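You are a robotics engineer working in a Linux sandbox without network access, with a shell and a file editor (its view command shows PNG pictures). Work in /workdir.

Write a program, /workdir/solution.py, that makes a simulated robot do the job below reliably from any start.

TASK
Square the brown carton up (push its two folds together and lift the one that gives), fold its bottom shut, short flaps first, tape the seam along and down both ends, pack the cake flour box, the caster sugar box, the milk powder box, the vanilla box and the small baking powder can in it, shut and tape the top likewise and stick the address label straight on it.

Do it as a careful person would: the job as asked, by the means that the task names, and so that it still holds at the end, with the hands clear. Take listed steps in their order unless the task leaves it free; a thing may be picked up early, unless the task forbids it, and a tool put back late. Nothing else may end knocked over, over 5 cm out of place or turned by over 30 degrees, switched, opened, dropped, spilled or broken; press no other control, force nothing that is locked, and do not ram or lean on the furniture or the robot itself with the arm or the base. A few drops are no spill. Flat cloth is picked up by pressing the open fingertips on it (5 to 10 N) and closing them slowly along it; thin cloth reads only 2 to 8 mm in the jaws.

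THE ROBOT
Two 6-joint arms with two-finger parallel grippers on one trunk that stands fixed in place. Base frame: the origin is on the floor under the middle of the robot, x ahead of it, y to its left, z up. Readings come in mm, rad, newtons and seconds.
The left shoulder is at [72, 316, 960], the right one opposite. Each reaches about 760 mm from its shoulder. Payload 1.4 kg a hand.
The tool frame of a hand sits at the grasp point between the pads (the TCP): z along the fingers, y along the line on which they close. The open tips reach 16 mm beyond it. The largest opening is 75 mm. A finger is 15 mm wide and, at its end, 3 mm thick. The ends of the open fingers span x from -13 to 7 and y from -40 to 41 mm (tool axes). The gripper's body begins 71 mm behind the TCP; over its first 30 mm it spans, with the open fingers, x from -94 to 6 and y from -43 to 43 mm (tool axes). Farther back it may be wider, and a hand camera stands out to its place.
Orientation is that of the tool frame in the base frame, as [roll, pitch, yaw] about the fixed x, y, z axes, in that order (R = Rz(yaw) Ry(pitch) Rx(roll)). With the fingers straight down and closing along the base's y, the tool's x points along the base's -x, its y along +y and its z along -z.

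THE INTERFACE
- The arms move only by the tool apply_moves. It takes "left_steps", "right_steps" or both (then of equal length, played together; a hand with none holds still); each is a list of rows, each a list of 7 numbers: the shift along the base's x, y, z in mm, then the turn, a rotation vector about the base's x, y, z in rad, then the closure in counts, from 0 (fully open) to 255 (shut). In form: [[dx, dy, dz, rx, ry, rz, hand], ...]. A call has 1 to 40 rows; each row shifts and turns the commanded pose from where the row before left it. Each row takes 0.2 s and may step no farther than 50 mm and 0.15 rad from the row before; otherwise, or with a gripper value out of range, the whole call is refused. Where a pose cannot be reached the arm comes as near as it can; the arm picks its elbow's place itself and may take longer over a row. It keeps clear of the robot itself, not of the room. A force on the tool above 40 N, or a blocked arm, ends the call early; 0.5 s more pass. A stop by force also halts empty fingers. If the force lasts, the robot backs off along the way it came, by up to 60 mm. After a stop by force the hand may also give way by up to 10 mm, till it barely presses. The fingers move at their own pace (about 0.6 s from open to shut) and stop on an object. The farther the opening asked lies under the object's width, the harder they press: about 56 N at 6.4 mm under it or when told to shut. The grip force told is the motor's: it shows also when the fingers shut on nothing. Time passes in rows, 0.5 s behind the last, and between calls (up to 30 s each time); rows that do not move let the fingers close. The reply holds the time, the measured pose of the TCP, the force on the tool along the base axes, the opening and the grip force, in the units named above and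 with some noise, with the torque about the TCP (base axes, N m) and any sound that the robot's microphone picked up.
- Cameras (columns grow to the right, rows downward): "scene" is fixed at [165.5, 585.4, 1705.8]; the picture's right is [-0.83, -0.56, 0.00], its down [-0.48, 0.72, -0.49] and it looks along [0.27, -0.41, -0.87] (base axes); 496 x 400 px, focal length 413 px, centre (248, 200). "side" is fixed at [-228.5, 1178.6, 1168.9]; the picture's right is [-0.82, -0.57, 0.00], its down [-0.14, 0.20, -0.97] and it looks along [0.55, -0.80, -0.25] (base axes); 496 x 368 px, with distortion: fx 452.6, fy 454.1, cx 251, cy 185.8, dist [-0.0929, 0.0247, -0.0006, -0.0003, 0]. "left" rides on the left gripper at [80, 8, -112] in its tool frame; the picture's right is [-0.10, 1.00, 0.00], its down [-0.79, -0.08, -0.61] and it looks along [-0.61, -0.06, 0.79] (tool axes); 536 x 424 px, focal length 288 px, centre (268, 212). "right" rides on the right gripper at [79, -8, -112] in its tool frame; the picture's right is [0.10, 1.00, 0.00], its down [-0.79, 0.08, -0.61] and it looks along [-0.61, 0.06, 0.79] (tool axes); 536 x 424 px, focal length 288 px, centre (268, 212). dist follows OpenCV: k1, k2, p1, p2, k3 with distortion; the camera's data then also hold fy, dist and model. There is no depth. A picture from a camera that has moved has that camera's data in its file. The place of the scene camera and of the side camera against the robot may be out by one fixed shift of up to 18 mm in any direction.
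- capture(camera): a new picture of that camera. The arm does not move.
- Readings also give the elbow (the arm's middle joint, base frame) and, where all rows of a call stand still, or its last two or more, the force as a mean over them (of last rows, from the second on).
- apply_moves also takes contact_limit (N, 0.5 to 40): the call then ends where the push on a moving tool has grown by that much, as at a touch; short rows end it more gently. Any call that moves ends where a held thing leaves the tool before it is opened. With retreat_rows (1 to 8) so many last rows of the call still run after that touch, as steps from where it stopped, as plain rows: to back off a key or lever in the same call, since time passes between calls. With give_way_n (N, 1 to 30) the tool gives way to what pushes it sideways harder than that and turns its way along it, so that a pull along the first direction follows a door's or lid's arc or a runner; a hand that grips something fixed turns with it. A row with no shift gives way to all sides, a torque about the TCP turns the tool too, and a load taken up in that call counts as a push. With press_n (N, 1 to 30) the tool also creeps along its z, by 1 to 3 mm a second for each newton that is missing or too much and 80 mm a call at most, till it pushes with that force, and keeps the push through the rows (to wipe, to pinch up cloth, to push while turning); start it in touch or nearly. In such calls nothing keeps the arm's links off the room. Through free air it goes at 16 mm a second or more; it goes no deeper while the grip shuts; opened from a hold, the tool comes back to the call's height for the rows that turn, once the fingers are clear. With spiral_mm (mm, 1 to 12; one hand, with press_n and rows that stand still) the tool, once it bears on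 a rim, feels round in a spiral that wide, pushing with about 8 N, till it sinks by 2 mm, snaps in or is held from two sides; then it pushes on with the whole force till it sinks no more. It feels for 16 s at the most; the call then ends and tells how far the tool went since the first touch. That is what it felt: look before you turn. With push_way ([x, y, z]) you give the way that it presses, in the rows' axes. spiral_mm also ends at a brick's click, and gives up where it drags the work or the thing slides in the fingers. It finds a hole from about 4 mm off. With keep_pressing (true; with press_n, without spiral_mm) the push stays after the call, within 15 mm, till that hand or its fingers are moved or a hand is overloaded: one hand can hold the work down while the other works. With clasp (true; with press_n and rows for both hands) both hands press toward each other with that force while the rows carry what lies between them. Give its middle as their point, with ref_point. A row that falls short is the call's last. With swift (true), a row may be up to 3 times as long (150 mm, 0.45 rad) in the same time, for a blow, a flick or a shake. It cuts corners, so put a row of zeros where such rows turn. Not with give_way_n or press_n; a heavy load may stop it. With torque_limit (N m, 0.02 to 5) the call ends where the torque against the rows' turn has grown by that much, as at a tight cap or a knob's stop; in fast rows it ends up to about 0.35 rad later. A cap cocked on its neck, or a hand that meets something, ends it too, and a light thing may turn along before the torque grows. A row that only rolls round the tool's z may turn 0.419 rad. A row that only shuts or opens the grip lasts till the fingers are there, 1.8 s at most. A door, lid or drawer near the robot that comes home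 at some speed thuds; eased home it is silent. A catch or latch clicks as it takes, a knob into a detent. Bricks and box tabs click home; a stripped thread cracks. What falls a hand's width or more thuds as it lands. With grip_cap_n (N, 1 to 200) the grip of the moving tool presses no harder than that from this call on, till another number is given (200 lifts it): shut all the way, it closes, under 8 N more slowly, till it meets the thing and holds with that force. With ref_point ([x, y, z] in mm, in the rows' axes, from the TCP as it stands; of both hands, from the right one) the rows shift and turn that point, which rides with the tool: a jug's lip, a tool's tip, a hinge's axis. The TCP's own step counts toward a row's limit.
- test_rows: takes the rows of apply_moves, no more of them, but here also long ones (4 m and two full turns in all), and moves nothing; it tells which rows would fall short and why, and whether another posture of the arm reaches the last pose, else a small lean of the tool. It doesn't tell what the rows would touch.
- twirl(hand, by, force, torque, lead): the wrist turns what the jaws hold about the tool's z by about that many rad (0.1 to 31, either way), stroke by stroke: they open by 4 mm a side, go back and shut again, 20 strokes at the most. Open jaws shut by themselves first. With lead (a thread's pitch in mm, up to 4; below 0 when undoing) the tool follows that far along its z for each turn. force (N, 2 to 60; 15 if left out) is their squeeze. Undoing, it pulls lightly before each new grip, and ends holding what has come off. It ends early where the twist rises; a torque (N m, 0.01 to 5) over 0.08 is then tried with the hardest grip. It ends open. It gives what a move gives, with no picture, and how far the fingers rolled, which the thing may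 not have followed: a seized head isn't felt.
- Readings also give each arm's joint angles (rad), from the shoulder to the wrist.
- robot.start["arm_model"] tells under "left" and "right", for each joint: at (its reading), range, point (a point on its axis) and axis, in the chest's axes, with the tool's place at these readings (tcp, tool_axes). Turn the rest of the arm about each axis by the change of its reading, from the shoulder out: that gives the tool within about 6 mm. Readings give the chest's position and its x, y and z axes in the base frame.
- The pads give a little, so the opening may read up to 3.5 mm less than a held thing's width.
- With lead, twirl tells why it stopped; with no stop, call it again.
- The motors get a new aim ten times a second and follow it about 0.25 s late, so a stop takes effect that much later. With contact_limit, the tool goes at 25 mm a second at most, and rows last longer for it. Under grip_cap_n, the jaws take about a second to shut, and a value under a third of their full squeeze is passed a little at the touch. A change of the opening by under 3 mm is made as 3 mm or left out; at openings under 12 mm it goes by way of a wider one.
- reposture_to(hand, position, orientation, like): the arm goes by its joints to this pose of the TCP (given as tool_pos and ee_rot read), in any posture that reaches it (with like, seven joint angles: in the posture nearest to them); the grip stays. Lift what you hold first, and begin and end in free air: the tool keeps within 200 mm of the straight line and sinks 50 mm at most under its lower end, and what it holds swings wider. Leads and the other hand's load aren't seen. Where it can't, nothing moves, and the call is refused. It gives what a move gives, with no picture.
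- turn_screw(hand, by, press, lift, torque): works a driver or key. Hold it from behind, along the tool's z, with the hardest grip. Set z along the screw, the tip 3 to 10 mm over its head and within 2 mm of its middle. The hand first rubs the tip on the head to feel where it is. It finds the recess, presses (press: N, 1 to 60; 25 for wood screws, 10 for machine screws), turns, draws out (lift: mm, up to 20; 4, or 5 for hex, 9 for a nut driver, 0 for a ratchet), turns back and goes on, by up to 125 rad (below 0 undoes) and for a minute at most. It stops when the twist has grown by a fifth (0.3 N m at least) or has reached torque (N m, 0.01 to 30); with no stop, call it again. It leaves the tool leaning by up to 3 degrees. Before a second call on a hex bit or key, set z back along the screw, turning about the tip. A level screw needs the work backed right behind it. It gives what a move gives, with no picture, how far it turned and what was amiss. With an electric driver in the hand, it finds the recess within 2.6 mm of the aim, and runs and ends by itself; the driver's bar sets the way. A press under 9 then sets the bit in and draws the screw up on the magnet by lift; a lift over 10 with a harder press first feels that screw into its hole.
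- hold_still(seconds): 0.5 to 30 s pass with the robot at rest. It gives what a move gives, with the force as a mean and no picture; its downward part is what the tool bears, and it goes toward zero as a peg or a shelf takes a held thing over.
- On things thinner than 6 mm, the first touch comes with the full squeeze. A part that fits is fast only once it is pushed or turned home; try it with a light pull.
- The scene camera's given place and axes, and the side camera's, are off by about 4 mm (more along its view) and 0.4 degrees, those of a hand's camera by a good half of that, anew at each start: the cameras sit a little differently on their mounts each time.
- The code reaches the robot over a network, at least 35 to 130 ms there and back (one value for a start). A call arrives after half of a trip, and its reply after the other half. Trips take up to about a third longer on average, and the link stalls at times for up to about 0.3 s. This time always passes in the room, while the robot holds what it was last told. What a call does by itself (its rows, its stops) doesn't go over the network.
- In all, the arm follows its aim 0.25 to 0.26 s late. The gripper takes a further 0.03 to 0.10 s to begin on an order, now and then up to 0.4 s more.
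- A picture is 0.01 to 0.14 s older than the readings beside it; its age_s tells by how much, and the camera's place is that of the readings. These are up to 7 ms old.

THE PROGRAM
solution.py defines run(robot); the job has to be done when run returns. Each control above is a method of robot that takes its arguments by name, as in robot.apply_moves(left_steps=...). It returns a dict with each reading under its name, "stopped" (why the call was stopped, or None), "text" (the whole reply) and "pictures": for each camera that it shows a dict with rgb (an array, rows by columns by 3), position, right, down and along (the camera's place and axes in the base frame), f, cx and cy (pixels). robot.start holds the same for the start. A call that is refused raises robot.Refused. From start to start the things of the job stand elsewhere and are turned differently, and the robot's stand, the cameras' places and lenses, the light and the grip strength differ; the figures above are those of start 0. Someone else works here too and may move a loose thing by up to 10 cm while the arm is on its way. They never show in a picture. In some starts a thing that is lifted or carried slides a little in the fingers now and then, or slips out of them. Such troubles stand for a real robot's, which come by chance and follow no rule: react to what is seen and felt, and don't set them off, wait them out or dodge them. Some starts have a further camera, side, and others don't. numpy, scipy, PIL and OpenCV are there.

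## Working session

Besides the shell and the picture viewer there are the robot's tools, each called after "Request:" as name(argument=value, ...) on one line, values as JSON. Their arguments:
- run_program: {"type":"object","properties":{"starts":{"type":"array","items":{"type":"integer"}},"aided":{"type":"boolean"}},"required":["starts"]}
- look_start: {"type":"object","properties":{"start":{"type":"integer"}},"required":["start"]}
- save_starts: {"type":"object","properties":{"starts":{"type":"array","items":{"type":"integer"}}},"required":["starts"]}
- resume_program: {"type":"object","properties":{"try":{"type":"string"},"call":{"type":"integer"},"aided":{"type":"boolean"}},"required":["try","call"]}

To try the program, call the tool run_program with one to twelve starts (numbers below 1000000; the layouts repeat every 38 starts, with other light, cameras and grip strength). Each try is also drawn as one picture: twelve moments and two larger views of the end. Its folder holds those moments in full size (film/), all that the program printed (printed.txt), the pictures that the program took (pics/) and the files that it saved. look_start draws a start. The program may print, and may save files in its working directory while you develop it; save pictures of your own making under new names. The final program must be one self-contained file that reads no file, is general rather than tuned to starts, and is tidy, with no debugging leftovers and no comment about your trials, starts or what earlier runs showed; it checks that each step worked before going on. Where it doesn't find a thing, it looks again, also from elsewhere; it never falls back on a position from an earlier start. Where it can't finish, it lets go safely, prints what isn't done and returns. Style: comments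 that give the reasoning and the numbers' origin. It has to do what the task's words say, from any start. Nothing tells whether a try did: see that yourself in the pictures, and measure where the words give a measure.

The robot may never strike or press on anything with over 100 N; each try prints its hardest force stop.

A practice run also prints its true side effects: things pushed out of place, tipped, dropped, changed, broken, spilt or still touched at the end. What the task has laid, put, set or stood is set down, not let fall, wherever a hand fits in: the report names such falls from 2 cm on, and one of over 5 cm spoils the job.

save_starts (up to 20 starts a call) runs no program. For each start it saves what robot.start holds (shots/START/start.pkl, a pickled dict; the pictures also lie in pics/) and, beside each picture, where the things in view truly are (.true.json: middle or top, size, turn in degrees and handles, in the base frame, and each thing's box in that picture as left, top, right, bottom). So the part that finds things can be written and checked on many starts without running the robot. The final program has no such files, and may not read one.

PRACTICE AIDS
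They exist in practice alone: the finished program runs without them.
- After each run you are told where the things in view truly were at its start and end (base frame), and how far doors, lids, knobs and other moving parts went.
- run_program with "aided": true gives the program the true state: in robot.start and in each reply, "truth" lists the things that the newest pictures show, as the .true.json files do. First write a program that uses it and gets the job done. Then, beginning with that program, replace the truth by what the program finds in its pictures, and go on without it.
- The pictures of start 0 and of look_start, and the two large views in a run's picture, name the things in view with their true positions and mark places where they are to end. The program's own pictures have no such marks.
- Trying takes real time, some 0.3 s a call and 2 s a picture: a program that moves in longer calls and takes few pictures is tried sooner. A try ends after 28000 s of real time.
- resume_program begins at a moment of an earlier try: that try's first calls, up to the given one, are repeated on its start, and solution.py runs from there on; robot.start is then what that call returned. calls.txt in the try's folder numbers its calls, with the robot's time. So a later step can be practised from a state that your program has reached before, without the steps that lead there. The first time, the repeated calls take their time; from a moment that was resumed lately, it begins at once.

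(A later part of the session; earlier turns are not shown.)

```bash
cd /workdir; cat src/b_room.py src/c_calib.py src/d_carton.py
```

```text
# ----------------------------------------------------------------------------------------------
# Keeping clear: the things are boxes, and an arm is a cloud of points and balls.
# ----------------------------------------------------------------------------------------------
TABLE = 740.0


class Box:
    def __init__(self, p, R, size):
        self.p, self.R, self.size = np.asarray(p, float), R, np.asarray(size, float)

    def corners(self):
        return self.p + (np.array(list(product((-0.5, 0.5), repeat=3))) * self.size) @ self.R.T


def gaps(balls, boxes):
    """The least distance from balls (x, y, z, radius) to each box; below zero they are inside."""
    axes = np.array([box.R for box in boxes])
    local = balls[:, :3] @ axes - np.einsum("bi,bij->bj", np.array([box.p for box in boxes]), axes)[:, None]
    over = np.abs(local) - np.array([box.size for box in boxes])[:, None] / 2
    return (np.linalg.norm(np.maximum(over, 0), axis=2) + np.minimum(over.max(2), 0) - balls[:, 3]).min(1)


def apartness(a, b):
    return (cdist(a[:, :3], b[:, :3]) - a[:, 3:] - b[:, 3]).min()


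def carried(balls, p, R):
    return np.column_stack([p + balls[:, :3] @ R.T, balls[:, 3]])


def rod(a, b, radius, count):
    return np.column_stack([np.linspace(a, b, count), np.full(count, radius)])


# The gripper in tool axes, as stated and as measured in the scene camera's pictures: a finger is a
# wedge from its 20 x 3 mm end to its 110 x 25 mm root; behind come rail, motor and camera.
FINGER = np.vstack([rod((x0, y0, 16), (x1, y1, -58), 0, 8) for y0, y1 in ((0, 0), (3, 25))
                    for x0, x1 in zip(np.linspace(-13, 7, 5), np.linspace(-107, 7, 5))])
HAND_BODY = np.vstack([rod((x, -33, -75), (x, 33, -75), 12, 5) for x in np.linspace(-88, -6, 5)]
                      + [rod((-44, 0, -110), (-44, 0, -170), 30, 3), rod((-83, 0, -98), (-83, 0, -98), 18, 1),
                         rod((0, 0, -122), (55, 0, -122), 8, 4), rod((82, -8, -123), (82, 8, -123), 21, 2)])


def arm_balls(hand, q, width, held=None):
    """The arm from the elbow on, with what it holds (balls in tool axes)."""
    p, R, points, axes = chain(hand, q)
    finger, normal = FINGER + [0, width / 2, 0, 0], -SIDE[hand] * axes[4]
    on_tool = [finger, finger * [1, -1, 1, 1], HAND_BODY] + ([] if held is None else [held])
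    knuckle = points[3] - 40 * normal
    return np.vstack([carried(np.vstack(on_tool), p, R), rod(points[4] - 70 * normal, points[4] - 40 * normal, 32, 2),
                      rod(knuckle - 14 * axes[3], knuckle + 14 * axes[3], 35, 2), rod(points[2], points[3], 30, 8)])


class Room:
    """The things round the arms, each a list of boxes under its name."""

    def __init__(self):
        square = np.eye(3)
        self.things = {"table": [Box((700, 0, TABLE - 50), square, (1060, 1800, 100))],
                       "robot": [Box((34, 0, 830), square, (268, 840, 66)), Box((0, 0, 1300), square, (70, 70, 900))]}

    def boxes(self, but=()):
        return [box for name, boxes in self.things.items() if name not in but for box in boxes]

    def clearance(self, balls, others=None, but=()):
        least = gaps(balls, self.boxes(but)).min()
        if others is not None:
            least = min(least, apartness(balls, others))
        return least

    def route(self, arm, goal, others, margin=24.0):
        """Postures that take an arm to a goal with the margin kept, save near ends that have less.

        The shortest way over a net of postures is tried, and where it fails that link is struck out.
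        """
        hand, width = arm.hand, max(arm.width, 75 * (1 - arm.grip / 255))

        def free(q):
            return self.clearance(arm_balls(hand, q, width, arm.held), others)

        ends = [joints_for(hand, *pose[:2])[0] for pose in (arm.aim, goal)]
        allowed = [(pose, free(q)) for pose, q in zip((arm.aim, goal), ends)]

        def fine(q):
            here = pose_at(hand, q)
            return free(q) >= min(margin, *(have - 2 + 0.2 * np.linalg.norm(here[0] - pose[0]) for pose, have in allowed))

        def steps(a, b):
            count = int(np.abs((b - a) * JOINT_LEVER).sum() / 22) + 1
            return [a + (b - a) * (k + 1) / count for k in range(count)]

        dice, nodes, verdicts = np.random.default_rng(0), list(ends), {}
        for spread in (0, 0.12, 0.25, 0.4, 0.5):
            if spread:
                near = [joints_for(hand, p + far * way, R)[0] for p, R in (arm.aim[:2], goal[:2]) for far in (250 * spread, 500 * spread)
                        for way in (Z, -R[:, 2], unit(Z - R[:, 2]), SIDE[hand] * Y, -X)]
                near += [ends[0] + dice.uniform(-0.1, 1.1) * (ends[1] - ends[0]) + dice.normal(0, spread, 6) for _ in range(50)]
                nodes += [q for q in np.clip(near, *(JOINT_RANGE + [0.06, -0.06]).T)
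                          if joints_for(hand, *pose_at(hand, q))[1] > 0.03 and fine(q)]
            lengths = cdist(np.array(nodes) * JOINT_LEVER, np.array(nodes) * JOINT_LEVER) + 40
            for _ in range(120):
                for (i, j), good in verdicts.items():
                    lengths[i, j] *= good
                before = dijkstra(lengths, indices=0, return_predecessors=True)[1]
                if before[1] < 0:
                    break
                way = [1]
                while way[0] != 0:
                    way.insert(0, before[way[0]])
                for i, j in zip(way, way[1:]):
                    if (i, j) not in verdicts:
                        between_them = steps(nodes[i], nodes[j])
                        verdicts[i, j] = verdicts[j, i] = all(map(fine, between_them[1::2] + between_them[::2]))
                    if not verdicts[i, j]:
                        break
                else:
                    return [nodes[i] for i in way]
        raise Trouble(f"the {hand} arm finds no free way to {np.round(goal[0])}")
# ----------------------------------------------------------------------------------------------
# Calibration: the joints' offsets, from how the same spots appear in pictures from many postures.
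# ----------------------------------------------------------------------------------------------
def feature_tracks(views):
    """Spots seen in two or more pictures, as lists of (picture number, pixel)."""
    sift, matcher, found = cv2.SIFT_create(1200, contrastThreshold=0.015), cv2.BFMatcher(), []
    for view in views:
        keys, marks = sift.detectAndCompute(cv2.cvtColor(view.rgb, cv2.COLOR_RGB2GRAY), view.free.astype(np.uint8))
        # OpenCV's SIFT reports places a quarter pixel too far right and down.
        found.append((np.array([k.pt for k in keys]).reshape(-1, 2) - 0.25, marks))
    parent = {}

    def root(item):
        while parent.setdefault(item, item) != item:
            item = parent[item]
        return item

    for i, a in enumerate(views):
        for j, b in enumerate(views[:i]):
            if min(len(found[i][0]), len(found[j][0])) < 12:
                continue
            pairs = np.array([(m.queryIdx, m.trainIdx) for m, second in matcher.knnMatch(found[i][1], found[j][1], k=2)
                              if m.distance < 0.75 * second.distance]).reshape(-1, 2)
            if len(pairs) < 10:
                continue
            flat_a, flat_b = (found[i][0][pairs[:, 0]] - a.centre) / a.f, (found[j][0][pairs[:, 1]] - b.centre) / b.f
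            agree = cv2.findEssentialMat(flat_a, flat_b, np.eye(3), cv2.RANSAC, 0.99, 1 / a.f)[1]
            if agree is not None and agree.sum() >= 9:
                for m, n in pairs[agree.ravel() > 0]:
                    parent[root((i, m))] = root((j, n))
    groups = {}
    for item in list(parent):
        groups.setdefault(root(item), []).append(item)
    return [[(i, found[i][0][k]) for i, k in group] for group in groups.values()
            if len({i for i, _ in group}) == len(group)]


def meeting_point(origins, directions):
    """The point nearest to several rays, and how well they fix it (0: parallel)."""
    d = directions / np.linalg.norm(directions, axis=1, keepdims=True)
    across = np.eye(3) - d[:, :, None] * d[:, None, :]
    total = across.sum(0)
    return np.linalg.solve(total + 1e-9 * np.eye(3), np.einsum("nij,nj->i", across, origins)), np.linalg.eigvalsh(total)[0]


def pixel_slopes(view, points):
    """How pixels move with their points (n, 2, 3) and with a shift and turn of the camera (n, 2, 6)."""
    lever = points - view.p
    local = lever @ view.R
    slope = np.zeros((len(points), 2, 3))
    slope[:, 0, 0] = slope[:, 1, 1] = 1
    slope[:, :, 2] = -local[:, :2] / local[:, 2:]
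    slope = (view.f / local[:, 2])[:, None, None] * slope @ view.R.T
    return slope, np.concatenate([-slope, np.cross(slope, lever[:, None, :])], 2)


def camera_slopes(view):
    """How a hand camera shifts and turns with each joint (6, 6), and with its mount (6, 6)."""
    _, R, points, axes = chain(view.hand, view.q)
    return np.hstack([np.cross(axes, view.p - points), axes]).T, np.kron(np.eye(2), R)


# Spread of the unknowns before any picture: joint offsets and play (measured over many postures), the
# gears' give, and the mount (the stated 2 mm and 0.25 degrees).
OFFSET_SPREAD = np.radians([0.6, 0.6, 0.6, 2.5, 2.5, 2.5])
PLAY_SPREAD = np.radians([0.18, 0.1, 0.1, 0.2, 0.2, 0.2])
ARM_SPREAD = np.r_[OFFSET_SPREAD, 0.5 * GEAR_GIVE, [1.5] * 3, np.radians([0.2] * 3)]


class Calibration:
    """Bundle adjustment over both arms' unknowns (18 each) and each picture's joint play (6)."""

    def __init__(self, arms, views):
        self.arms, self.views = arms, views
        self.values = np.zeros(36 + 6 * len(views))
        self.spread = np.r_[ARM_SPREAD, ARM_SPREAD, np.tile(PLAY_SPREAD, len(views))]
        self.apply()
        points, sightings = [], []
        for track in feature_tracks(views):
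            origins = np.array([views[i].p for i, _ in track])
            point, firmness = meeting_point(origins, np.array([views[i].rays(pixel) for i, pixel in track]))
            # Keep what lies on or over the table, seen from two sides, and off by no more than 9 degrees.
            miss = max(np.linalg.norm(views[i].project(point) - pixel) for i, pixel in track)
            if firmness > 0.01 and miss < 45 and 150 < point[0] < 1100 and abs(point[1]) < 800 and 660 < point[2] < 1200:
                sightings += [(i, len(points), *pixel) for i, pixel in track]
                points.append(point)
        self.points, sightings = np.array(points).reshape(-1, 3), np.array(sightings).reshape(-1, 4)
        self.seen_in, self.seen, self.pixels = sightings[:, 0].astype(int), sightings[:, 1].astype(int), sightings[:, 2:]
        self.miss = np.zeros(len(sightings))

    def apply(self):
        for k, hand in enumerate(SIDE):
            arm, own = self.arms[hand], self.values[18 * k:18 * k + 18]
            arm.offset, arm.give, arm.mount = own[:6].copy(), GEAR_GIVE + own[6:12], own[12:].copy()
        for i, view in enumerate(self.views):
            place(view, self.arms[view.hand], self.values[36 + 6 * i:42 + 6 * i])

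    def camera_by_values(self, i):
        view, slopes = self.views[i], np.zeros((6, len(self.values)))
        by_joint, by_mount = camera_slopes(view)
        first = 18 * list(SIDE).index(view.hand)
        slopes[:, first:first + 18] = np.hstack([by_joint, by_joint * view.torque, by_mount])
        slopes[:, 36 + 6 * i:42 + 6 * i] = by_joint
        return slopes

    def step(self, tolerance, more=None):
        """One Gauss-Newton step; sightings off by over tolerance pixels count less and less.

        more: a further normal matrix and gradient over the cameras' shifts and turns.
        """
        n, m = len(self.views), len(self.points)
        cameras, gradient = np.zeros((6 * n, 6 * n)), np.zeros(6 * n)
        mixed, own, own_gradient = np.zeros((6 * n, m, 3)), np.tile(1e-5 * np.eye(3), (m, 1, 1)), np.zeros((m, 3))
        for i, view in enumerate(self.views):
            mine, block = self.seen_in == i, slice(6 * i, 6 * i + 6)
            which = self.seen[mine]
            error = view.project(self.points[which]) - self.pixels[mine]
            self.miss[mine] = np.linalg.norm(error, axis=1)
            # A feature's place is good to about 0.4 pixels.
            weight = 1 / (0.4 * np.sqrt(1 + (self.miss[mine] / tolerance) ** 2))
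            by_point, by_camera = (s * weight[:, None, None] for s in pixel_slopes(view, self.points[which]))
            error = error * weight[:, None]
            cameras[block, block] = np.einsum("nki,nkj->ij", by_camera, by_camera)
            gradient[block] = np.einsum("nki,nk->i", by_camera, error)
            mixed[block, which] = np.einsum("nki,nkj->inj", by_camera, by_point)
            own[which] += np.einsum("nki,nkj->nij", by_point, by_point)
            own_gradient[which] += np.einsum("nki,nk->ni", by_point, error)
        inverse = np.linalg.inv(own)
        reduced = np.einsum("cmi,mij->cmj", mixed, inverse).reshape(6 * n, -1)
        cameras -= reduced @ mixed.reshape(6 * n, -1).T
        gradient -= reduced @ own_gradient.ravel()
        if more is not None:
            cameras, gradient = cameras + more[0], gradient + more[1]
        slopes = np.vstack([self.camera_by_values(i) for i in range(n)]) * self.spread
        normal = slopes.T @ cameras @ slopes + np.eye(len(self.values))
        change = -np.linalg.solve(normal, slopes.T @ gradient + self.values / self.spread)
        self.values += change * self.spread
        self.points -= np.einsum("mij,mj->mi", inverse, own_gradient + np.einsum("cmi,c->mi", mixed, slopes @ change))
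        self.apply()
        self.covariance = np.linalg.inv(normal) * np.outer(self.spread, self.spread)

    def solve(self):
        for k in range(22):
            self.step(max(0.6, 20 * 0.8 ** k))
        return [int(np.sum((self.miss < 1.5) & np.isin(self.seen_in, [i for i, v in enumerate(self.views) if v.hand == hand])))
                for hand in SIDE]


def pointing(tilt, toward=0.0, roll=0.0):
    """Tool axes with the fingers raised by tilt degrees from straight down, toward that azimuth."""
    return rot(Z, toward) @ rot(Y, -tilt) @ frame(-Z, x=-X) @ rot(Z, roll)


# Postures of the left arm for the survey (the right one mirrors them): place, tilt, azimuth, roll.
# They keep 200 mm over the table, short of the leaflet, and turn every wrist joint both ways.
SURVEY = [((230, 420, 1080), 18, 5, 0), ((350, 400, 1000), 8, 0, -40), ((340, 400, 1020), 45, -55, -25),
          ((330, 230, 1000), 55, -20, 45), ((290, 150, 1090), 22, -20, 0), ((370, 190, 1000), 22, -10, 65),
          ((380, 220, 980), 50, 5, -60), ((270, 300, 1100), 35, 20, -20)]


def survey_pose(hand, place, tilt, toward, roll):
    s = SIDE[hand]
    return vec(*place) * [1, s, 1], pointing(tilt, s * toward, s * roll)


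def survey(robot):
    """Look over the table from all survey postures and calibrate the arms from the pictures."""
    views = []
    for posture in SURVEY:
        robot.swing({hand: survey_pose(hand, *posture) for hand in SIDE}, speed=160, wait=2)
        views += [robot.look(hand) for hand in SIDE]
    calibration = Calibration(robot.arm, views)
    calibration.solve()
    for arm in robot.arm.values():
        arm.aim = arm.pose()
    return calibration
# ----------------------------------------------------------------------------------------------
# The carton: four walls round a parallelogram, and eight flaps. Sizes as measured in pictures.
# ----------------------------------------------------------------------------------------------
LONG, WIDE, HIGH, FLAP, CARD = 220.0, 150.0, 101.0, 75.0, 3.5
BOTTOM, TOP = -1, 1
FRONT, BACK = "front", "back"
WALLS = (FRONT, RIGHT, BACK, LEFT)


class Carton:
    """Middle p, and axes R: along the seam (to the left), front to back wall, bottom to top.

    skew is the angle by which the end walls have risen from flat (90 degrees: square), and flaps
    holds how far each (end, wall) flap is folded in (90 degrees: shut).
    """

    def __init__(self, p, R, skew=90.0, flaps=None):
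        self.p, self.R, self.skew = p, R, skew
        self.flaps = dict(flaps or {(end, wall): 0.0 for end in (BOTTOM, TOP) for wall in WALLS})

    def wall(self, name):
        """The middle of a wall's inner face, its outward normal, its direction and its width."""
        along, across, up = self.R.T
        rising = across * np.sin(np.radians(self.skew)) - along * np.cos(np.radians(self.skew))
        if name in SIDE:
            return self.p + SIDE[name] * LONG / 2 * along, SIDE[name] * cross(rising, up), rising, WIDE
        s = 1 if name == BACK else -1
        return self.p + s * WIDE / 2 * rising, s * across, along, LONG

    def hinge(self, end, name):
        """The middle of a flap's crease; the short flaps' lies one card's thickness farther in."""
        return self.wall(name)[0] + end * (HIGH / 2 - CARD * (name in SIDE)) * self.R[:, 2]

    def flap(self, end, name, angle=None):
        """The way from a flap's crease to its free edge, and its outward normal."""
        angle = np.radians(self.flaps[end, name] if angle is None else angle)
        out, up = self.wall(name)[1], end * self.R[:, 2]
        return up * np.cos(angle) - out * np.sin(angle), out * np.cos(angle) + up * np.sin(angle)

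    def boxes(self):
        panels = []
        for name in WALLS:
            middle, out, _, width = self.wall(name)
            panels.append(Box(middle + CARD / 2 * out, frame(self.R[:, 2], y=out), (width, CARD, HIGH)))
            for end in (BOTTOM, TOP):
                way, normal = self.flap(end, name)
                panels.append(Box(self.hinge(end, name) + FLAP / 2 * way + CARD / 2 * normal, frame(way, y=normal),
                                  (width - 2 * CARD * (name in SIDE), CARD, FLAP)))
        return panels
```

```bash
cd /workdir; cat dev.py ex.py
```

```text
import sys,pickle,os,glob,time,copy
import numpy as np
np.set_printoptions(precision=1,suppress=True,linewidth=170)
import sol
from sol import *
KNOWN=('clock','left_','right_','chest','left joints allow','right joints allow')
class Link:
    def __init__(s,robot,n=0): s.r=robot; s.start=robot.start; s.n=n; s.truth={}; s.clock=robot.start.get('clock',0)
    def __getattr__(s,name):
        f=getattr(s.r,name)
        def call(**kw):
            r=f(**kw); s.n+=1; s.clock=r.get('clock',s.clock)
            if r.get('truth'): s.truth={t['name']:t for t in r['truth']}
            if name!='capture':
                x=[l for l in r['text'].split('\n') if not l.startswith(KNOWN+('stops so far',))]
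                if x: print('   !',s.n,name,' | '.join(x)[:230])
            return r
        return call
def begin(robot,frm=None,tag=None):
    sys.stdout=open('log.txt','w',buffering=1)
    if frm is None:
        r=Robot(Link(robot)); furnish(r); return r,{}
    d=sorted(glob.glob(f'/workdir/runs/{frm}*'))[-1]
    n,arms,st=pickle.load(open(f'{d}/ck_{tag}.pkl','rb'))
    L=Link(robot,n); r=Robot.__new__(Robot); r.link=L; r.arm=arms; r.reading=robot.start
    for h,a in arms.items():
        for k,val in Arm(h,pickle.load(open('/workdir/shots/0/start.pkl','rb'))).__dict__.items(): a.__dict__.setdefault(k,val)
        if isinstance(a.push,tuple): a.push,a.touch=a.push
        if h+'_tool_pos' in robot.start:
            old=a.read_pose[0]; a.read(robot.start)
            if np.linalg.norm(old-a.read_pose[0])>2: print('RESUME MISMATCH',h,old,a.read_pose[0])
            assert np.linalg.norm(old-a.read_pose[0])<8
    r.room=Room(); furnish(r)
    if 'c' in st: r.room.things['carton']=st['c'].boxes()
    return r,st
def ck(r,tag,st=None):
    r.grip({h:a.grip for h,a in r.arm.items()},wait=1)
    pickle.dump((r.link.n,r.arm,st or {}),open(f'ck_{tag}.pkl','wb')); print('== CK',tag,'call',r.link.n,'t',r.link.clock)
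def show(r,h,tag=''):
    a=r.arm[h]; p,R=a.pose()
    print(f"{tag} {h[0]} p={p} err={p-a.aim[0]} rot={np.degrees(rotvec(R@a.aim[1].T))} F={a.force} w={a.width}")
def state(r,tag='',cams=('scene',)):
    T={}
    for c in cams: r.link.capture(camera=c); T.update(r.link.truth)
    c=T.get('brown carton',{}); ins=T.get('brown carton inside',{})
    print(tag,f'#{r.link.n} carton',c.get('centre'),c.get('yaw'),c.get('tilt'),'in',ins.get('top'),' '.join(''.join(w[0] for w in n.split()[2:])+'=%g'%t['now'] for n,t in sorted(T.items()) if 'now' in t))
    return T

_look=Robot.look
def look(self,hand,*a,**k):
    v=_look(self,hand,*a,**k); v.truth=dict(getattr(self.link,'truth',{})); v.tool=self.arm[hand].pose(); v.n=getattr(self.link,'n',0)
    pickle.dump(v,open(f'view_{v.n:04d}.pkl','wb')); return v
Robot.look=look

_send=Robot.send
def send(self,rows,**k):
    ok=_send(self,rows,**k)
    with open('lag.pkl','ab') as f:
        for h in rows:
            a=self.arm[h]; pickle.dump((h,a.q,joints_for(h,*a.command)[0],a.force,a.twist),f)
    return ok
Robot.send=send

def wall(T):
    for n in ('left wall','right wall'):
        if 'brown carton '+n in T: return T['brown carton '+n]['now']
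    if 'brown carton back wall' in T: return 180-T['brown carton back wall']['now']
def peek(r,cams=('scene',)):
    T={}
    for c in cams: r.link.capture(camera=c); T.update(r.link.truth)
    return T

SHIFT=vec(16,11,0)
def carton_truth(r,guess,cams=('scene',),tag=''):
    T=peek(r,cams); obs=[]
    c=copy.deepcopy(guess); w=wall(T)
    if w is not None: c.skew=w
    for n,t in T.items():
        k=n.split()
        if n.endswith('flap'): key=(TOP if k[3]=='top' else BOTTOM,k[2]); c.flaps[key]=t['now']; obs.append((key,vec(*t['pivot'])-SHIFT))
    def res(x):
        d=Carton(x[:3],turned(x[3:6])@guess.R,c.skew); o=[d.hinge(*k)+1.75*d.wall(k[1])[1]-p for k,p in obs]
        f=d.wall(FRONT)[0]-1.75*d.R[:,1]
        if 'brown carton' in T: o.append(f-vec(*T['brown carton']['centre'])+SHIFT)
        if 'brown carton inside' in T: o.append(f+76.5*d.R[:,1]-44.5*d.R[:,2]-vec(*T['brown carton inside']['top'])+SHIFT)
        return np.r_[np.ravel(o),x[3:6]*.5]
    s=least_squares(res,np.r_[guess.p,0,0,0]); c.p,c.R=s.x[:3],turned(s.x[3:6])@guess.R
    print(tag,f'#{r.link.n} p',c.p,'along az %.0f el %.0f'%(np.degrees(np.arctan2(c.R[1,0],c.R[0,0])),np.degrees(np.arcsin(c.R[2,0]))),'top pitch %.0f'%np.degrees(np.arctan2(c.R[2,2],c.R[:,2]@cross(c.R[:,0],Z))),'skew',c.skew if w is not None else '?',' '.join(f"{'t' if k[0]>0 else 'b'}{k[1][0]}={c.flaps[k]:.0f}" for k,_ in obs if abs(c.flaps[k])>1),'res %.1f/%d'%(np.abs(s.fun).max(),len(obs)))
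    r.room.things['carton']=c.boxes()
    return c

def gun_boxes(o,Rg): return [Box(o+Rg@vec(*p),Rg,s) for p,s in (((-90,-17,0),(126,22,28)),((34,7.5,3),(104,104,58)),((115,-38,0),(78,48,56)))]
def furnish(r,n=36):
    import truth; T=truth.truth(n); th=r.room.things
    for k,t in T.items():
        if k.endswith(('box','can')): th[k]=[Box(vec(*t['centre'])-SHIFT,rot(Z,t['yaw']),t['size'])]
    l=T['address label']; p,R=vec(*l['centre'])-SHIFT,rot(Z,l['yaw']); G=R@rot(Z,90)
    th['feeder']=[Box(p*[1,1,0]+784*Z+18*G[:,0],G,(155,120,80))]
    th['gun']=gun_boxes(p*[1,1,0]+G@vec(89,147,777),G)
    th['leaflet']=[Box((760,70,850),np.eye(3),(200,420,220))]

def relabel(c,k):
    # k: 0 same, 1 half turn about the top axis, 2 about the seam, 3 about the across axis
    S=np.diag([(1,1,1),(-1,-1,1),(1,-1,-1),(-1,1,-1)][k]).astype(float)
    sw={FRONT:BACK,BACK:FRONT,LEFT:RIGHT,RIGHT:LEFT}
    m=lambda e,w:(e*int(S[2,2]),sw[w] if (S[0,0] if w in SIDE else S[1,1])<0 else w)
    return Carton(c.p,c.R@S,c.skew if k<2 else 180-c.skew,{m(*key):v for key,v in c.flaps.items()})
def see(r,guess,tag='',cams=('scene',)):
    T=peek(r,cams); w=wall(T); best=None
    for k in range(4):
        c=relabel(guess,k); obs=[]
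        if w is not None: c.skew=w
        for n,t in T.items():
            q=n.split()
            if n.endswith('flap'): key=(TOP if q[3]=='top' else BOTTOM,q[2]); c.flaps[key]=t['now']; obs.append((key,vec(*t['pivot'])-SHIFT,vec(*t['axis'])))
        def res(x):
            d=Carton(x[:3],turned(x[3:6])@c.R,c.skew); o=[d.hinge(*key)+1.75*d.wall(key[1])[1]-p for key,p,_ in obs]
            o+=[60*(cross(*d.flap(*key,0)[::-1])-a) for key,_,a in obs]
            f=d.wall(FRONT)[0]-1.75*d.R[:,1]
            if 'brown carton' in T: o.append(f-vec(*T['brown carton']['centre'])+SHIFT)
            return np.r_[np.ravel(o),x[3:6]*.5]
        s=least_squares(res,np.r_[c.p,0,0,0]); cost=np.linalg.norm(s.x[3:6])+np.abs(s.fun).max()/20
        if best is None or cost<best[0]: best=(cost,relabel(Carton(s.x[:3],turned(s.x[3:6])@c.R,c.skew,c.flaps),k),np.abs(s.fun).max(),len(obs))
    c=best[1]
    print(tag,f'#{r.link.n} p',c.p,'az %.0f el %.0f'%(np.degrees(np.arctan2(c.R[1,0],c.R[0,0])),np.degrees(np.arcsin(c.R[2,0]))),'pitch %.0f'%np.degrees(np.arctan2(c.R[2,2],c.R[:,2]@cross(c.R[:,0],Z))),'skew',c.skew if w is not None else '?',' '.join(f"{'t' if k[0]>0 else 'b'}{k[1][0]}={v:.0f}" for k,v in c.flaps.items() if abs(v)>1),'res %.1f/%d'%best[2:])
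    r.room.things['carton']=c.boxes()
    return c
from dev import *
def square(r,C,u,along=-25,wr=7):
    v=cross(Z,u); C=C+along*u; A=C+110*v; Cc=C-260*v; yaw=np.degrees(np.arctan2(u[1],u[0]))
    R={h:rot(u,-s*35)@pointing(33,yaw,0) for h,s in SIDE.items()}
    w={LEFT:0,RIGHT:wr}
    tip={h:vec(7,-s*(3+w[h]/2),16) for h,s in SIDE.items()}
    hz={h:(w[h]+6)*np.sin(np.radians(35)) for h in SIDE}
    at=lambda h,p:(p-R[h]@tip[h],R[h])
    now=lambda h:r.arm[h].point(tip[h])
    def go(a,b,**k): r.follow({LEFT:[at(LEFT,a)],RIGHT:[at(RIGHT,b)]},**k)
    def push(F,d=v):
        for h,s in SIDE.items(): r.arm[h].push,r.arm[h].touch=-s*F*d,tip[h]
    def tell(t): print(t,now(LEFT),now(RIGHT),'d',round(np.linalg.norm(now(LEFT)-now(RIGHT)),1),'F',r.arm[RIGHT].force,'wall',wall(peek(r)))
    for h in SIDE: r.arm[h].grip=jaws(w[h])
    a,c=A+hz[LEFT]*Z,Cc+hz[RIGHT]*Z
    r.swing({LEFT:at(LEFT,a+9*v+90*Z),RIGHT:at(RIGHT,c-14*v+90*Z)})
    go(a+9*v+18*Z,c-14*v+18*Z,speed=80,wait=1); r.settle(*SIDE,tries=2)
    go(a+9*v-4*Z,c-14*v-4*Z,speed=40,wait=1); tell('touch')
    a=now(LEFT); c[2]=now(RIGHT)[2]; span=lambda:np.linalg.norm(now(LEFT)-now(RIGHT))
    r.line(RIGHT,*at(RIGHT,c-14*v+2*Z),speed=30,wait=1); r.settle(RIGHT,within=1,tries=2); tell('hover')
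    c=c+v*((a-c)@v-370)
    for k in range(3):
        r.line(RIGHT,*at(RIGHT,c+8*v+(2+2*k)*Z),speed=30,wait=1); tell('meet')
        if span()<374: break
    a,z=now(LEFT),c[2]; c=now(RIGHT); c[2]=z
    push(4); go(a-3*Z,c-3*Z,wait=1); tell('push')
    assert 365<span()<375
    push(9); go(a-3*Z,c-2*Z,wait=1); tell('push')
    assert 365<span()<375
    span0=span(); a,c=now(LEFT),now(RIGHT); v=unit((a-c)*[1,1,0]); B=c+150*v-5.2*Z
    def corner(t): t=np.radians(t); return B+150*(-v*np.cos(t)+Z*np.sin(t))
    last=2
    for th,F in ((4,15),(9,20),(24,16),(45,6),(70,3),(100,3)):
        push(F,unit(a-corner(th)))
        ts=np.linspace(last,th,2+int((th-last)/12))[1:]; last=th
        r.follow({LEFT:[at(LEFT,a-2*Z)]*len(ts),RIGHT:[at(RIGHT,corner(t)) for t in ts]},speed=60,wait=1); tell('th%d'%th)
        if th<=24: assert span()>span0-20
        if th==24: assert span()<span0-4
    return dict(a=a,B=B,v=v,u=cross(v,Z),R=R,tip=tip)

def gun_truth(r,cams=('scene','right')):
    T=peek(r,cams)
    if 'red tape gun' not in T:
        import truth; l=truth.truth(36)['address label']; print('gun not listed'); T['red tape gun']=dict(centre=vec(*l['centre'][:2],777)+rot(Z,l['yaw']+90)@vec(89,147,0),yaw=l['yaw']+90)
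    g=T['red tape gun']; return vec(*g['centre'])-SHIFT,rot(Z,g['yaw'])
def grasp_pose(G,flip,beta=0,ga=-72):
    o,Rg=G; a,b,c=Rg.T
    return o+Rg@vec(ga,-17,0),frame(-c*np.cos(np.radians(beta))+a*np.sin(np.radians(beta)),y=-b if flip else b)
def take(r,P,w=50):
    r.arm[RIGHT].grip=jaws(w)
    r.travel({RIGHT:(P[0]+90*Z,P[1])}); r.line(RIGHT,P[0]+30*Z,wait=1); r.settle(RIGHT,tries=2)
    r.line(RIGHT,P[0],speed=80,wait=1); r.grip({RIGHT:SHUT},wait=5); show(r,RIGHT,'gripped')
def pivot(G,deg):
    o,Rg=G; c=o+Rg@vec(34,7.5,0); Q=rot(Z,deg); return c+Q@(o-c),Q@Rg
def regrasp(r):
    G=gun_truth(r); take(r,grasp_pose(G,0,10))
    turn=next(d for d in range(-30,-90,-2) if r.arm[RIGHT].room(grasp_pose(pivot(G,d),1))>.1); print('turn',turn)
    r.follow({RIGHT:[grasp_pose(pivot(G,d),0,10) for d in np.linspace(0,turn,8)[1:]]},speed=100,wait=1); show(r,RIGHT,'pivoted')
    r.grip({RIGHT:jaws(50)}); r.shift(RIGHT,90*Z)
    G2=gun_truth(r); r.room.things['gun']=gun_boxes(*G2); print(G2[0],pivot(G,turn)[0],np.degrees(rotvec(G2[1])))
    P=grasp_pose(G2,1); take(r,P)
    p,R=r.arm[RIGHT].pose(); G2=gun_truth(r,('scene',))
    return R.T@(G2[0]-p),R.T@G2[1]
SH=vec(16,11,0)
def gun_tool(hold,roller,az,psi):
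    t=rot(Z,az)@X; a=-Z*np.cos(np.radians(psi))-t*np.sin(np.radians(psi)); b=-t*np.cos(np.radians(psi))+Z*np.sin(np.radians(psi))
    Rg=np.column_stack([a,b,cross(a,b)]); R=Rg@hold[1].T
    return roller-Rg@vec(141,-50,0)-R@hold[0],R
def leaning(h,along,lean,tilt):
    u=cross(along,Z); yaw=np.degrees(np.arctan2(u[1],u[0]))
    return rot(along,-tilt)@rot(u,-SIDE[h]*lean)@pointing(0,yaw)
def tip_at(p,R,tip=vec(-3,0,16)): return p-R@tip,R
def overfold(r,c,goal=138):
    v=c.R[:,0]*[1,1,0]; v=unit(v); B=c.wall(FRONT)[0]-110*v; B[2]=743.5
    top=lambda t:B+150*(-v*np.cos(np.radians(t))+Z*np.sin(np.radians(t)))+3.5*Z+70*v
    R=leaning(LEFT,v,18,12); L=r.arm[LEFT]; tip=vec(7,3,16)
    L.push=0*Z; p,R0=L.aim
    r.follow({LEFT:[(p+20*v+10*Z,R0),(p+70*v+170*Z,R0),tip_at(top(c.skew)+30*Z,R,tip)]},wait=1); r.settle(LEFT,tries=1)
    r.line(LEFT,*tip_at(top(c.skew)-6*Z,R,tip),speed=50,wait=1); c=carton_truth(r,c,tag='on top'); print(L.point(tip),top(c.skew),L.force)
    r.arm[RIGHT].push=0*Z; r.follow({RIGHT:[(r.arm[RIGHT].aim[0]+d,r.arm[RIGHT].aim[1]) for d in (-25*v,-70*v+40*Z)]}); c=carton_truth(r,c,tag='right off')
    last=c.skew
    for th,dz in ((115,-6),(goal,-5),(115,-3),(95,0)):
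        r.follow({LEFT:[tip_at(top(t)+dz*Z,R,tip) for t in np.linspace(last,th,4)[1:]]},speed=70,wait=1); last=th
        if th==goal: r.link.hold_still(seconds=12)
        c=carton_truth(r,c,tag='th%d'%th); print(L.point(tip),L.force)
    r.shift(LEFT,40*Z,wait=2); return carton_truth(r,c,tag='free')
CT={h:vec(-3,-SIDE[h]*3,16) for h in SIDE}
def clasp_poses(G,along,tilt,gap,lean=38):
    return {h:tip_at(G+SIDE[h]*(113.5+gap)*along,leaning(h,along,lean,tilt),CT[h]) for h in SIDE}
def both(r,poses,**k): return r.follow({h:[P[h] for P in poses] for h in SIDE},**k)
def tips(r): return [r.arm[h].point(CT[h]) for h in SIDE]
def clasp(r,G,along,tilt,top,F=5):
    for h in SIDE: r.arm[h].grip=SHUT
    r.swing(clasp_poses(G*[1,1,0]+top*Z,along,tilt/2,35),speed=200)
    both(r,[clasp_poses(G,along,tilt,22)],wait=1); r.settle(*SIDE,tries=1)
    both(r,[clasp_poses(G,along,tilt,-8)],speed=40,wait=1); a,b=tips(r); print('meet',a,b,(a-b)@along)
    for h in SIDE: r.arm[h].push=-SIDE[h]*F*along
    both(r,[clasp_poses(G,along,tilt,-4)],speed=40,wait=2); a,b=tips(r); print('clasp',a,b,(a-b)@along,r.arm[LEFT].force,r.arm[RIGHT].force)
def short_flaps(r,c,end,deep,frm=0,holds=(0,)):
    along=unit(c.R[:,0]*[1,1,0]); near=-cross(along,Z)
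    def P(phi,gap=0):
        o={}
        for h in SIDE:
            way,n=c.flap(end,h,phi); d=c.wall(h)[2]
            p=c.hinge(end,h)+56*way+(3.5+gap)*n+d*np.sign(d@near)*20
            o[h]=tip_at(p,leaning(h,along,np.interp(phi,(0,90,150,170),(36,24,2,-8)),np.interp(phi,(45,120),(22,10))),CT[h])
        return o
    r.travel(P(frm,22)); r.settle(*SIDE,tries=1)
    for hold in holds:
        both(r,[P(f) for f in np.linspace(frm,deep,9)],speed=90,wait=2); d=carton_truth(r,c,tag='deep%d'%deep); print(tips(r))
        if hold: r.link.hold_still(seconds=hold)
        frm=80
        both(r,[P(f) for f in np.linspace(deep,frm,5)[1:]]+[P(frm,30)],speed=90,wait=2); d=carton_truth(r,d,tag='rest after %d'%hold)
    return d
class Long:
    def __init__(s,c,end):
        s.c,s.end=c,end; s.along=unit(c.R[:,0]*[1,1,0]); s.out=cross(s.along,Z); s.top=c.p+50.5*Z
        s.near,s.far=(FRONT,BACK) if c.R[:,1]@s.out>0 else (BACK,FRONT)
def pinch_pose(c,key,h,lean,off,depth=16,bend=0):
    way,n=c.flap(*key); s=SIDE[h]; along=c.R[:,0]*np.sign(c.R[1,0])
    p=c.hinge(*key)+(75-depth)*way+1.75*n+off*along
    way=way*np.cos(np.radians(bend))+n*np.sin(np.radians(bend)); l=np.radians(lean)
    return p,frame(-way*np.cos(l)-s*along*np.sin(l),x=s*along*np.cos(l)-way*np.sin(l))
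def moved(c,Q,about,by=0*Z): return Carton(about+Q@(c.p-about)+by,Q@c.R,c.skew,c.flaps)
def corners(c): return np.array([c.hinge(e,w)+k*75*c.flap(e,w)[0]+3.5*c.wall(w)[1]+s*c.wall(w)[3]/2*c.wall(w)[2] for e in (BOTTOM,TOP) for w in WALLS for s in (1,-1) for k in (0,1)])
def resting(c,gap=0): return moved(c,np.eye(3),0*Z,(740+gap-corners(c)[:,2].min())*Z)
def stand_plan(c,goal,az,h=LEFT,lean=34,off=-20,bend=22,drag=50):
    along=unit(c.R[:,0]*[1,1,0]); key=(BOTTOM,BACK); az0=np.degrees(np.arctan2(along[1],along[0])); cs=[]; al=rot(Z,az)@X
    goal=vec(*goal,0)-drag/2*al
    for th,t,gap in ((0,0,0),(bend/2,0,0),(bend,0,0),(38,0,2),(55,.15,10),(72,.5,18),(90,1,22),(90,1,3)):
        cs.append(resting(Carton(c.p+t*(goal-c.p),rot(Z,t*(az-az0))@rot(along,th)@c.R,c.skew,c.flaps),gap))
    return cs,[pinch_pose(d,key,h,lean,off,bend=b) for d,b in zip(cs,[bend,bend/2]+[0]*9)]
def stand(r,c,goal,az,h=LEFT,drag=50,**k):
    cs,P=stand_plan(c,goal,az,h,drag=drag,**k); a=r.arm[h]; back=-c.R[:,2]; al=cs[-1].R[:,0]
    a.grip=jaws(44); r.travel({h:(P[0][0]+55*back,P[0][1])}); r.line(h,P[0][0]+42*back,wait=1); r.settle(h,tries=1)
    r.line(h,*P[0],speed=70,wait=1); carton_truth(r,c,tag='in')
    a.grip=SHUT; r.follow({h:[(P[0][0]+z*Z,P[0][1]) for z in (0,4,10,16)]+P[1:3]},speed=80,wait=1); carton_truth(r,cs[2],tag='pinched'); print(cs[2].p,a.width)
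    r.follow({h:P[3:-1]},speed=100,wait=2); carton_truth(r,cs[-2],tag='high'); print(cs[-2].p,a.width)
    p,R=P[-1]; H=cs[-1].hinge(BOTTOM,BACK); Q=rot(al,-9); p2,R2=H+Q@(p-H),Q@R
    r.line(h,p2,R2,speed=40,wait=1); carton_truth(r,cs[-1],tag='down')
    r.line(h,p2+drag*al,R2,speed=50,wait=1); carton_truth(r,cs[-1],tag='dragged')
    r.line(h,p+drag*al-4*Z,R,speed=40,wait=1); carton_truth(r,cs[-1],tag='level')
    r.grip({h:jaws(40)},wait=3); r.shift(h,-55*a.aim[1][:,2]); return carton_truth(r,cs[-1],tag='free')
def end_pinch(c,key,h,phi,lean,bulk,off=96,r0=55):
    way,n=c.flap(*key,phi); s=SIDE[h]; along=c.R[:,0]*np.sign(c.R[1,0]); l=np.radians(lean)
    return c.hinge(*key)+r0*way+1.75*n+s*off*along,frame(-way*np.cos(l)-s*along*np.sin(l),x=bulk*(s*along*np.cos(l)-way*np.sin(l)))
def astride(c,end,h,off,z,lean,tilt=0,shift=0):
    g=Long(c,end); s=SIDE[h]; l=np.radians(lean)
    return tip_at(g.top+off*g.along+shift*g.out+(3.5+z)*Z,rot(g.along,-tilt)@frame(-Z*np.cos(l)-s*g.along*np.sin(l),x=s*g.along),vec(7,0,16))
def roll_flap(r,c,end,w,lean,most=75,F=5):
    a=r.arm[LEFT]; P=lambda f:end_pinch(c,(end,w),LEFT,f,lean,1,off=98,r0=55); f0=c.flaps[end,w]
    top=max(f for f in range(0,most+1,2) if all(a.room(P(g))>.06 for g in range(0,f+1,6)) and a.room(P(f))>.06)
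    a.grip=jaws(32); a.touch=0*Z; r.travel({LEFT:back(P(f0),55)}); r.line(LEFT,*back(P(f0),45),wait=1); r.settle(LEFT,tries=2)
    r.line(LEFT,*P(f0),speed=70,wait=1); r.grip({LEFT:SHUT},wait=5); print(a.width,top)
    r.follow({LEFT:[(*P(f0),-F*Z)]+[P(f) for f in np.linspace(f0,top,8)[1:]]},speed=60,wait=1); d=carton_truth(r,c,tag='top'); show(r,LEFT)
    return d,P,top
def back(Q,d): return Q[0]-d*Q[1][:,2],Q[1]
def long8(r,c,end):
    g=Long(c,end); Rr=r.arm[RIGHT]
    d,P,top=roll_flap(r,c,end,g.near,76); r.link.hold_still(seconds=5); rest=.58*top
    r.follow({LEFT:[P((top+rest)/2),(*P(rest),0*Z)]},speed=70); r.grip({LEFT:jaws(30)},wait=3); r.line(LEFT,*back(P(rest),50),wait=1)
    c=carton_truth(r,c,tag='rest')
    c,P,top=roll_flap(r,c,end,g.far,82,54)
    A=lambda z,t=0,s=0:astride(c,end,RIGHT,0,z,45,t,s)
    Rr.grip=OPEN; Rr.touch=vec(7,0,16); r.travel({RIGHT:A(75,10,-4)}); r.settle(RIGHT,tries=1)
    r.line(RIGHT,*A(36,4,-4),speed=70,wait=1); r.grip({RIGHT:jaws(55)}); carton_truth(r,c,tag='astride')
    r.arm[LEFT].grip=jaws(26); r.follow({LEFT:[(*P(top),0*Z)]},wait=2); r.line(LEFT,*back(P(top),50),wait=1); carton_truth(r,c,tag='handed')
    Rr.grip=jaws(36); r.line(RIGHT,*A(24),-8*Z,speed=50,wait=1); carton_truth(r,c,tag='z24'); show(r,RIGHT)
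    Rr.grip=jaws(26); r.line(RIGHT,*A(0),-12*Z,speed=50,wait=1); carton_truth(r,c,tag='z0'); show(r,RIGHT)
    r.line(RIGHT,*A(0),-17*Z,speed=50,wait=1); carton_truth(r,c,tag='17N'); show(r,RIGHT)
    r.link.hold_still(seconds=10)
    for F in (14,11,8): r.line(RIGHT,*A(0),-F*Z,speed=50,wait=2); carton_truth(r,c,tag='%dN'%F); show(r,RIGHT)
    Rr.grip=jaws(50); r.follow({RIGHT:[(*A(30),0*Z),A(75,10)]},speed=70,wait=1)
    return carton_truth(r,c,tag='rest')
SOLE=vec(-57,0,-17)
def sole(c,end,off,z,twist,across=0,lean=0,a=41):
    g=Long(c,end); way=rot(Z,twist)@g.out; a=np.radians(a)
    return tip_at(g.top+off*g.along+across*g.out+(3.5+z)*Z,rot(way,-lean)@frame(way*np.sin(a)-Z*np.cos(a),x=way),SOLE)
def press_shut(r,c,end,off=55,twist=15,lean=15,across=6):
    L=r.arm[LEFT]; S=lambda z,a=across:sole(c,end,off,z,twist,a,lean); L.grip=SHUT; L.touch=SOLE
    z0=75*np.cos(np.radians(min(c.flaps[end,FRONT],c.flaps[end,BACK])))
    r.travel({LEFT:S(z0+22)}); r.settle(LEFT,tries=1)
    for z,F in ((z0-4,1),(50,8),(36,14),(18,15),(0,13),(-2,17)):
        if z>z0-3: continue
        r.line(LEFT,*S(z,across*z/z0),-F*Z,speed=40,wait=1); d=carton_truth(r,c,tag='z%d'%z); show(r,LEFT)
    return d,S

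def hold_shut(r,c,end,off=72,twist=15,lean=15,F=12):
    L=r.arm[LEFT]; S=lambda z:sole(c,end,off,z,twist,0,lean); L.grip=SHUT; L.touch=SOLE
    r.travel({LEFT:S(70)}); r.settle(LEFT,tries=1)
    r.follow({LEFT:[(*S(46),-1*Z),(*S(30),-5*Z),(*S(14),-8*Z),(*S(0),-F*Z)]},speed=50,wait=2); d=carton_truth(r,c,tag='shut'); show(r,LEFT)
    return d,S
def gun_in_hand(r,hold):
    a=r.arm[RIGHT]; a.load=(4.3,hold[0]+hold[1]@vec(10,0,0)); a.touch=hold[0]+hold[1]@vec(141,-50,0)
    B=np.vstack([rod((-150,-17,0),(-30,-17,0),16,6),rod((34,7.5,3),(34,7.5,3),60,1),rod((100,-30,0),(100,-30,0),32,1),rod((141,-50,-16),(141,-50,16),14,3)])
    a.held=carried(B,*hold); r.room.things.pop('gun',None)
def tellgun(r,g,tag):
    a=r.arm[RIGHT]; M=np.array([g.along,g.out,Z]); T=peek(r); t=T.get('red tape gun',{})
    print(tag,f'#{r.link.n} roller',M@(a.point(a.touch)-g.top),'F',M@a.force,'tw',a.twist*10,'w',a.width,'gun',t.get('centre'),t.get('tilt'),[ (k,v) for k,v in T.items() if 'tape' in k and k not in('red tape gun','tape board')])
def straddle(r,c,end,off=85,lean=35,F=17,r0=55):
    L=r.arm[LEFT]; L.touch=vec(7,0,16); f0=(c.flaps[end,FRONT]+c.flaps[end,BACK])/2
    def A(f,k=1,up=0):
        s,co=np.sin(np.radians(f)),np.cos(np.radians(f))
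        return (*astride(c,end,LEFT,off,r0*co+3.5*s-3.5+up,lean),-k*14*s*max(f-f0,0)/(90-f0)*Z,jaws(2*(75-r0*s+3.5*co)))
    L.grip=OPEN; r.travel({LEFT:A(f0,0,34)[:2]}); r.settle(LEFT,tries=2)
    r.follow({LEFT:[A(f0)]},speed=60,wait=1); carton_truth(r,c,tag='on'); show(r,LEFT)
    r.follow({LEFT:[A(f) for f in np.linspace(f0,72,4)[1:]]},speed=40,wait=1); carton_truth(r,c,tag='72'); show(r,LEFT)
    r.follow({LEFT:[A(81),A(90),A(90,F/14)]},speed=40,wait=2); d=carton_truth(r,c,tag='shut'); show(r,LEFT)
    return d,A
def true_hold(r,hold,tag=None):
    p,R=r.arm[RIGHT].pose(); t=peek(r).get('red tape gun',{})
    if 'handles' not in t: return vec(71,-17,0),hold[1]
    o=vec(*t['centre'])-SHIFT; Rg=R@hold[1]
    u,v=unit(Rg@vec(-94,-17,0)),unit(vec(*t['handles'][0])-vec(*t['centre'])); Rg=turned(cross(u,v))@Rg
    h=(R.T@(o-p),R.T@Rg)
    if tag: print(tag,'hold',h[0],np.degrees(rotvec(h[1]@np.diag([1,-1,-1]))),'tilt',t['tilt'],round(np.degrees(np.arccos(Rg[2,2])),1))
    return h
def tellgun(r,g,tag):
    a=r.arm[RIGHT]; M=np.array([g.along,g.out,Z]); p,R=a.pose(); h=true_hold(r,(0*Z,np.diag([1.,-1,-1]))); Rg=R@h[1]; o=p+R@h[0]
    print(tag,f'#{r.link.n} roller',M@(a.point(a.touch)-g.top),'true',M@(o+Rg@vec(141,-50,0)-g.top),'axis',np.degrees(M@Rg[:,2])[[0,2]],'psi %.0f'%np.degrees(np.arctan2(-Rg[:,0]@g.along,-Rg[2,0])),'slip',h[0],np.degrees(rotvec(h[1]@np.diag([1,-1,-1])))[1:],'F',M@a.force)
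```

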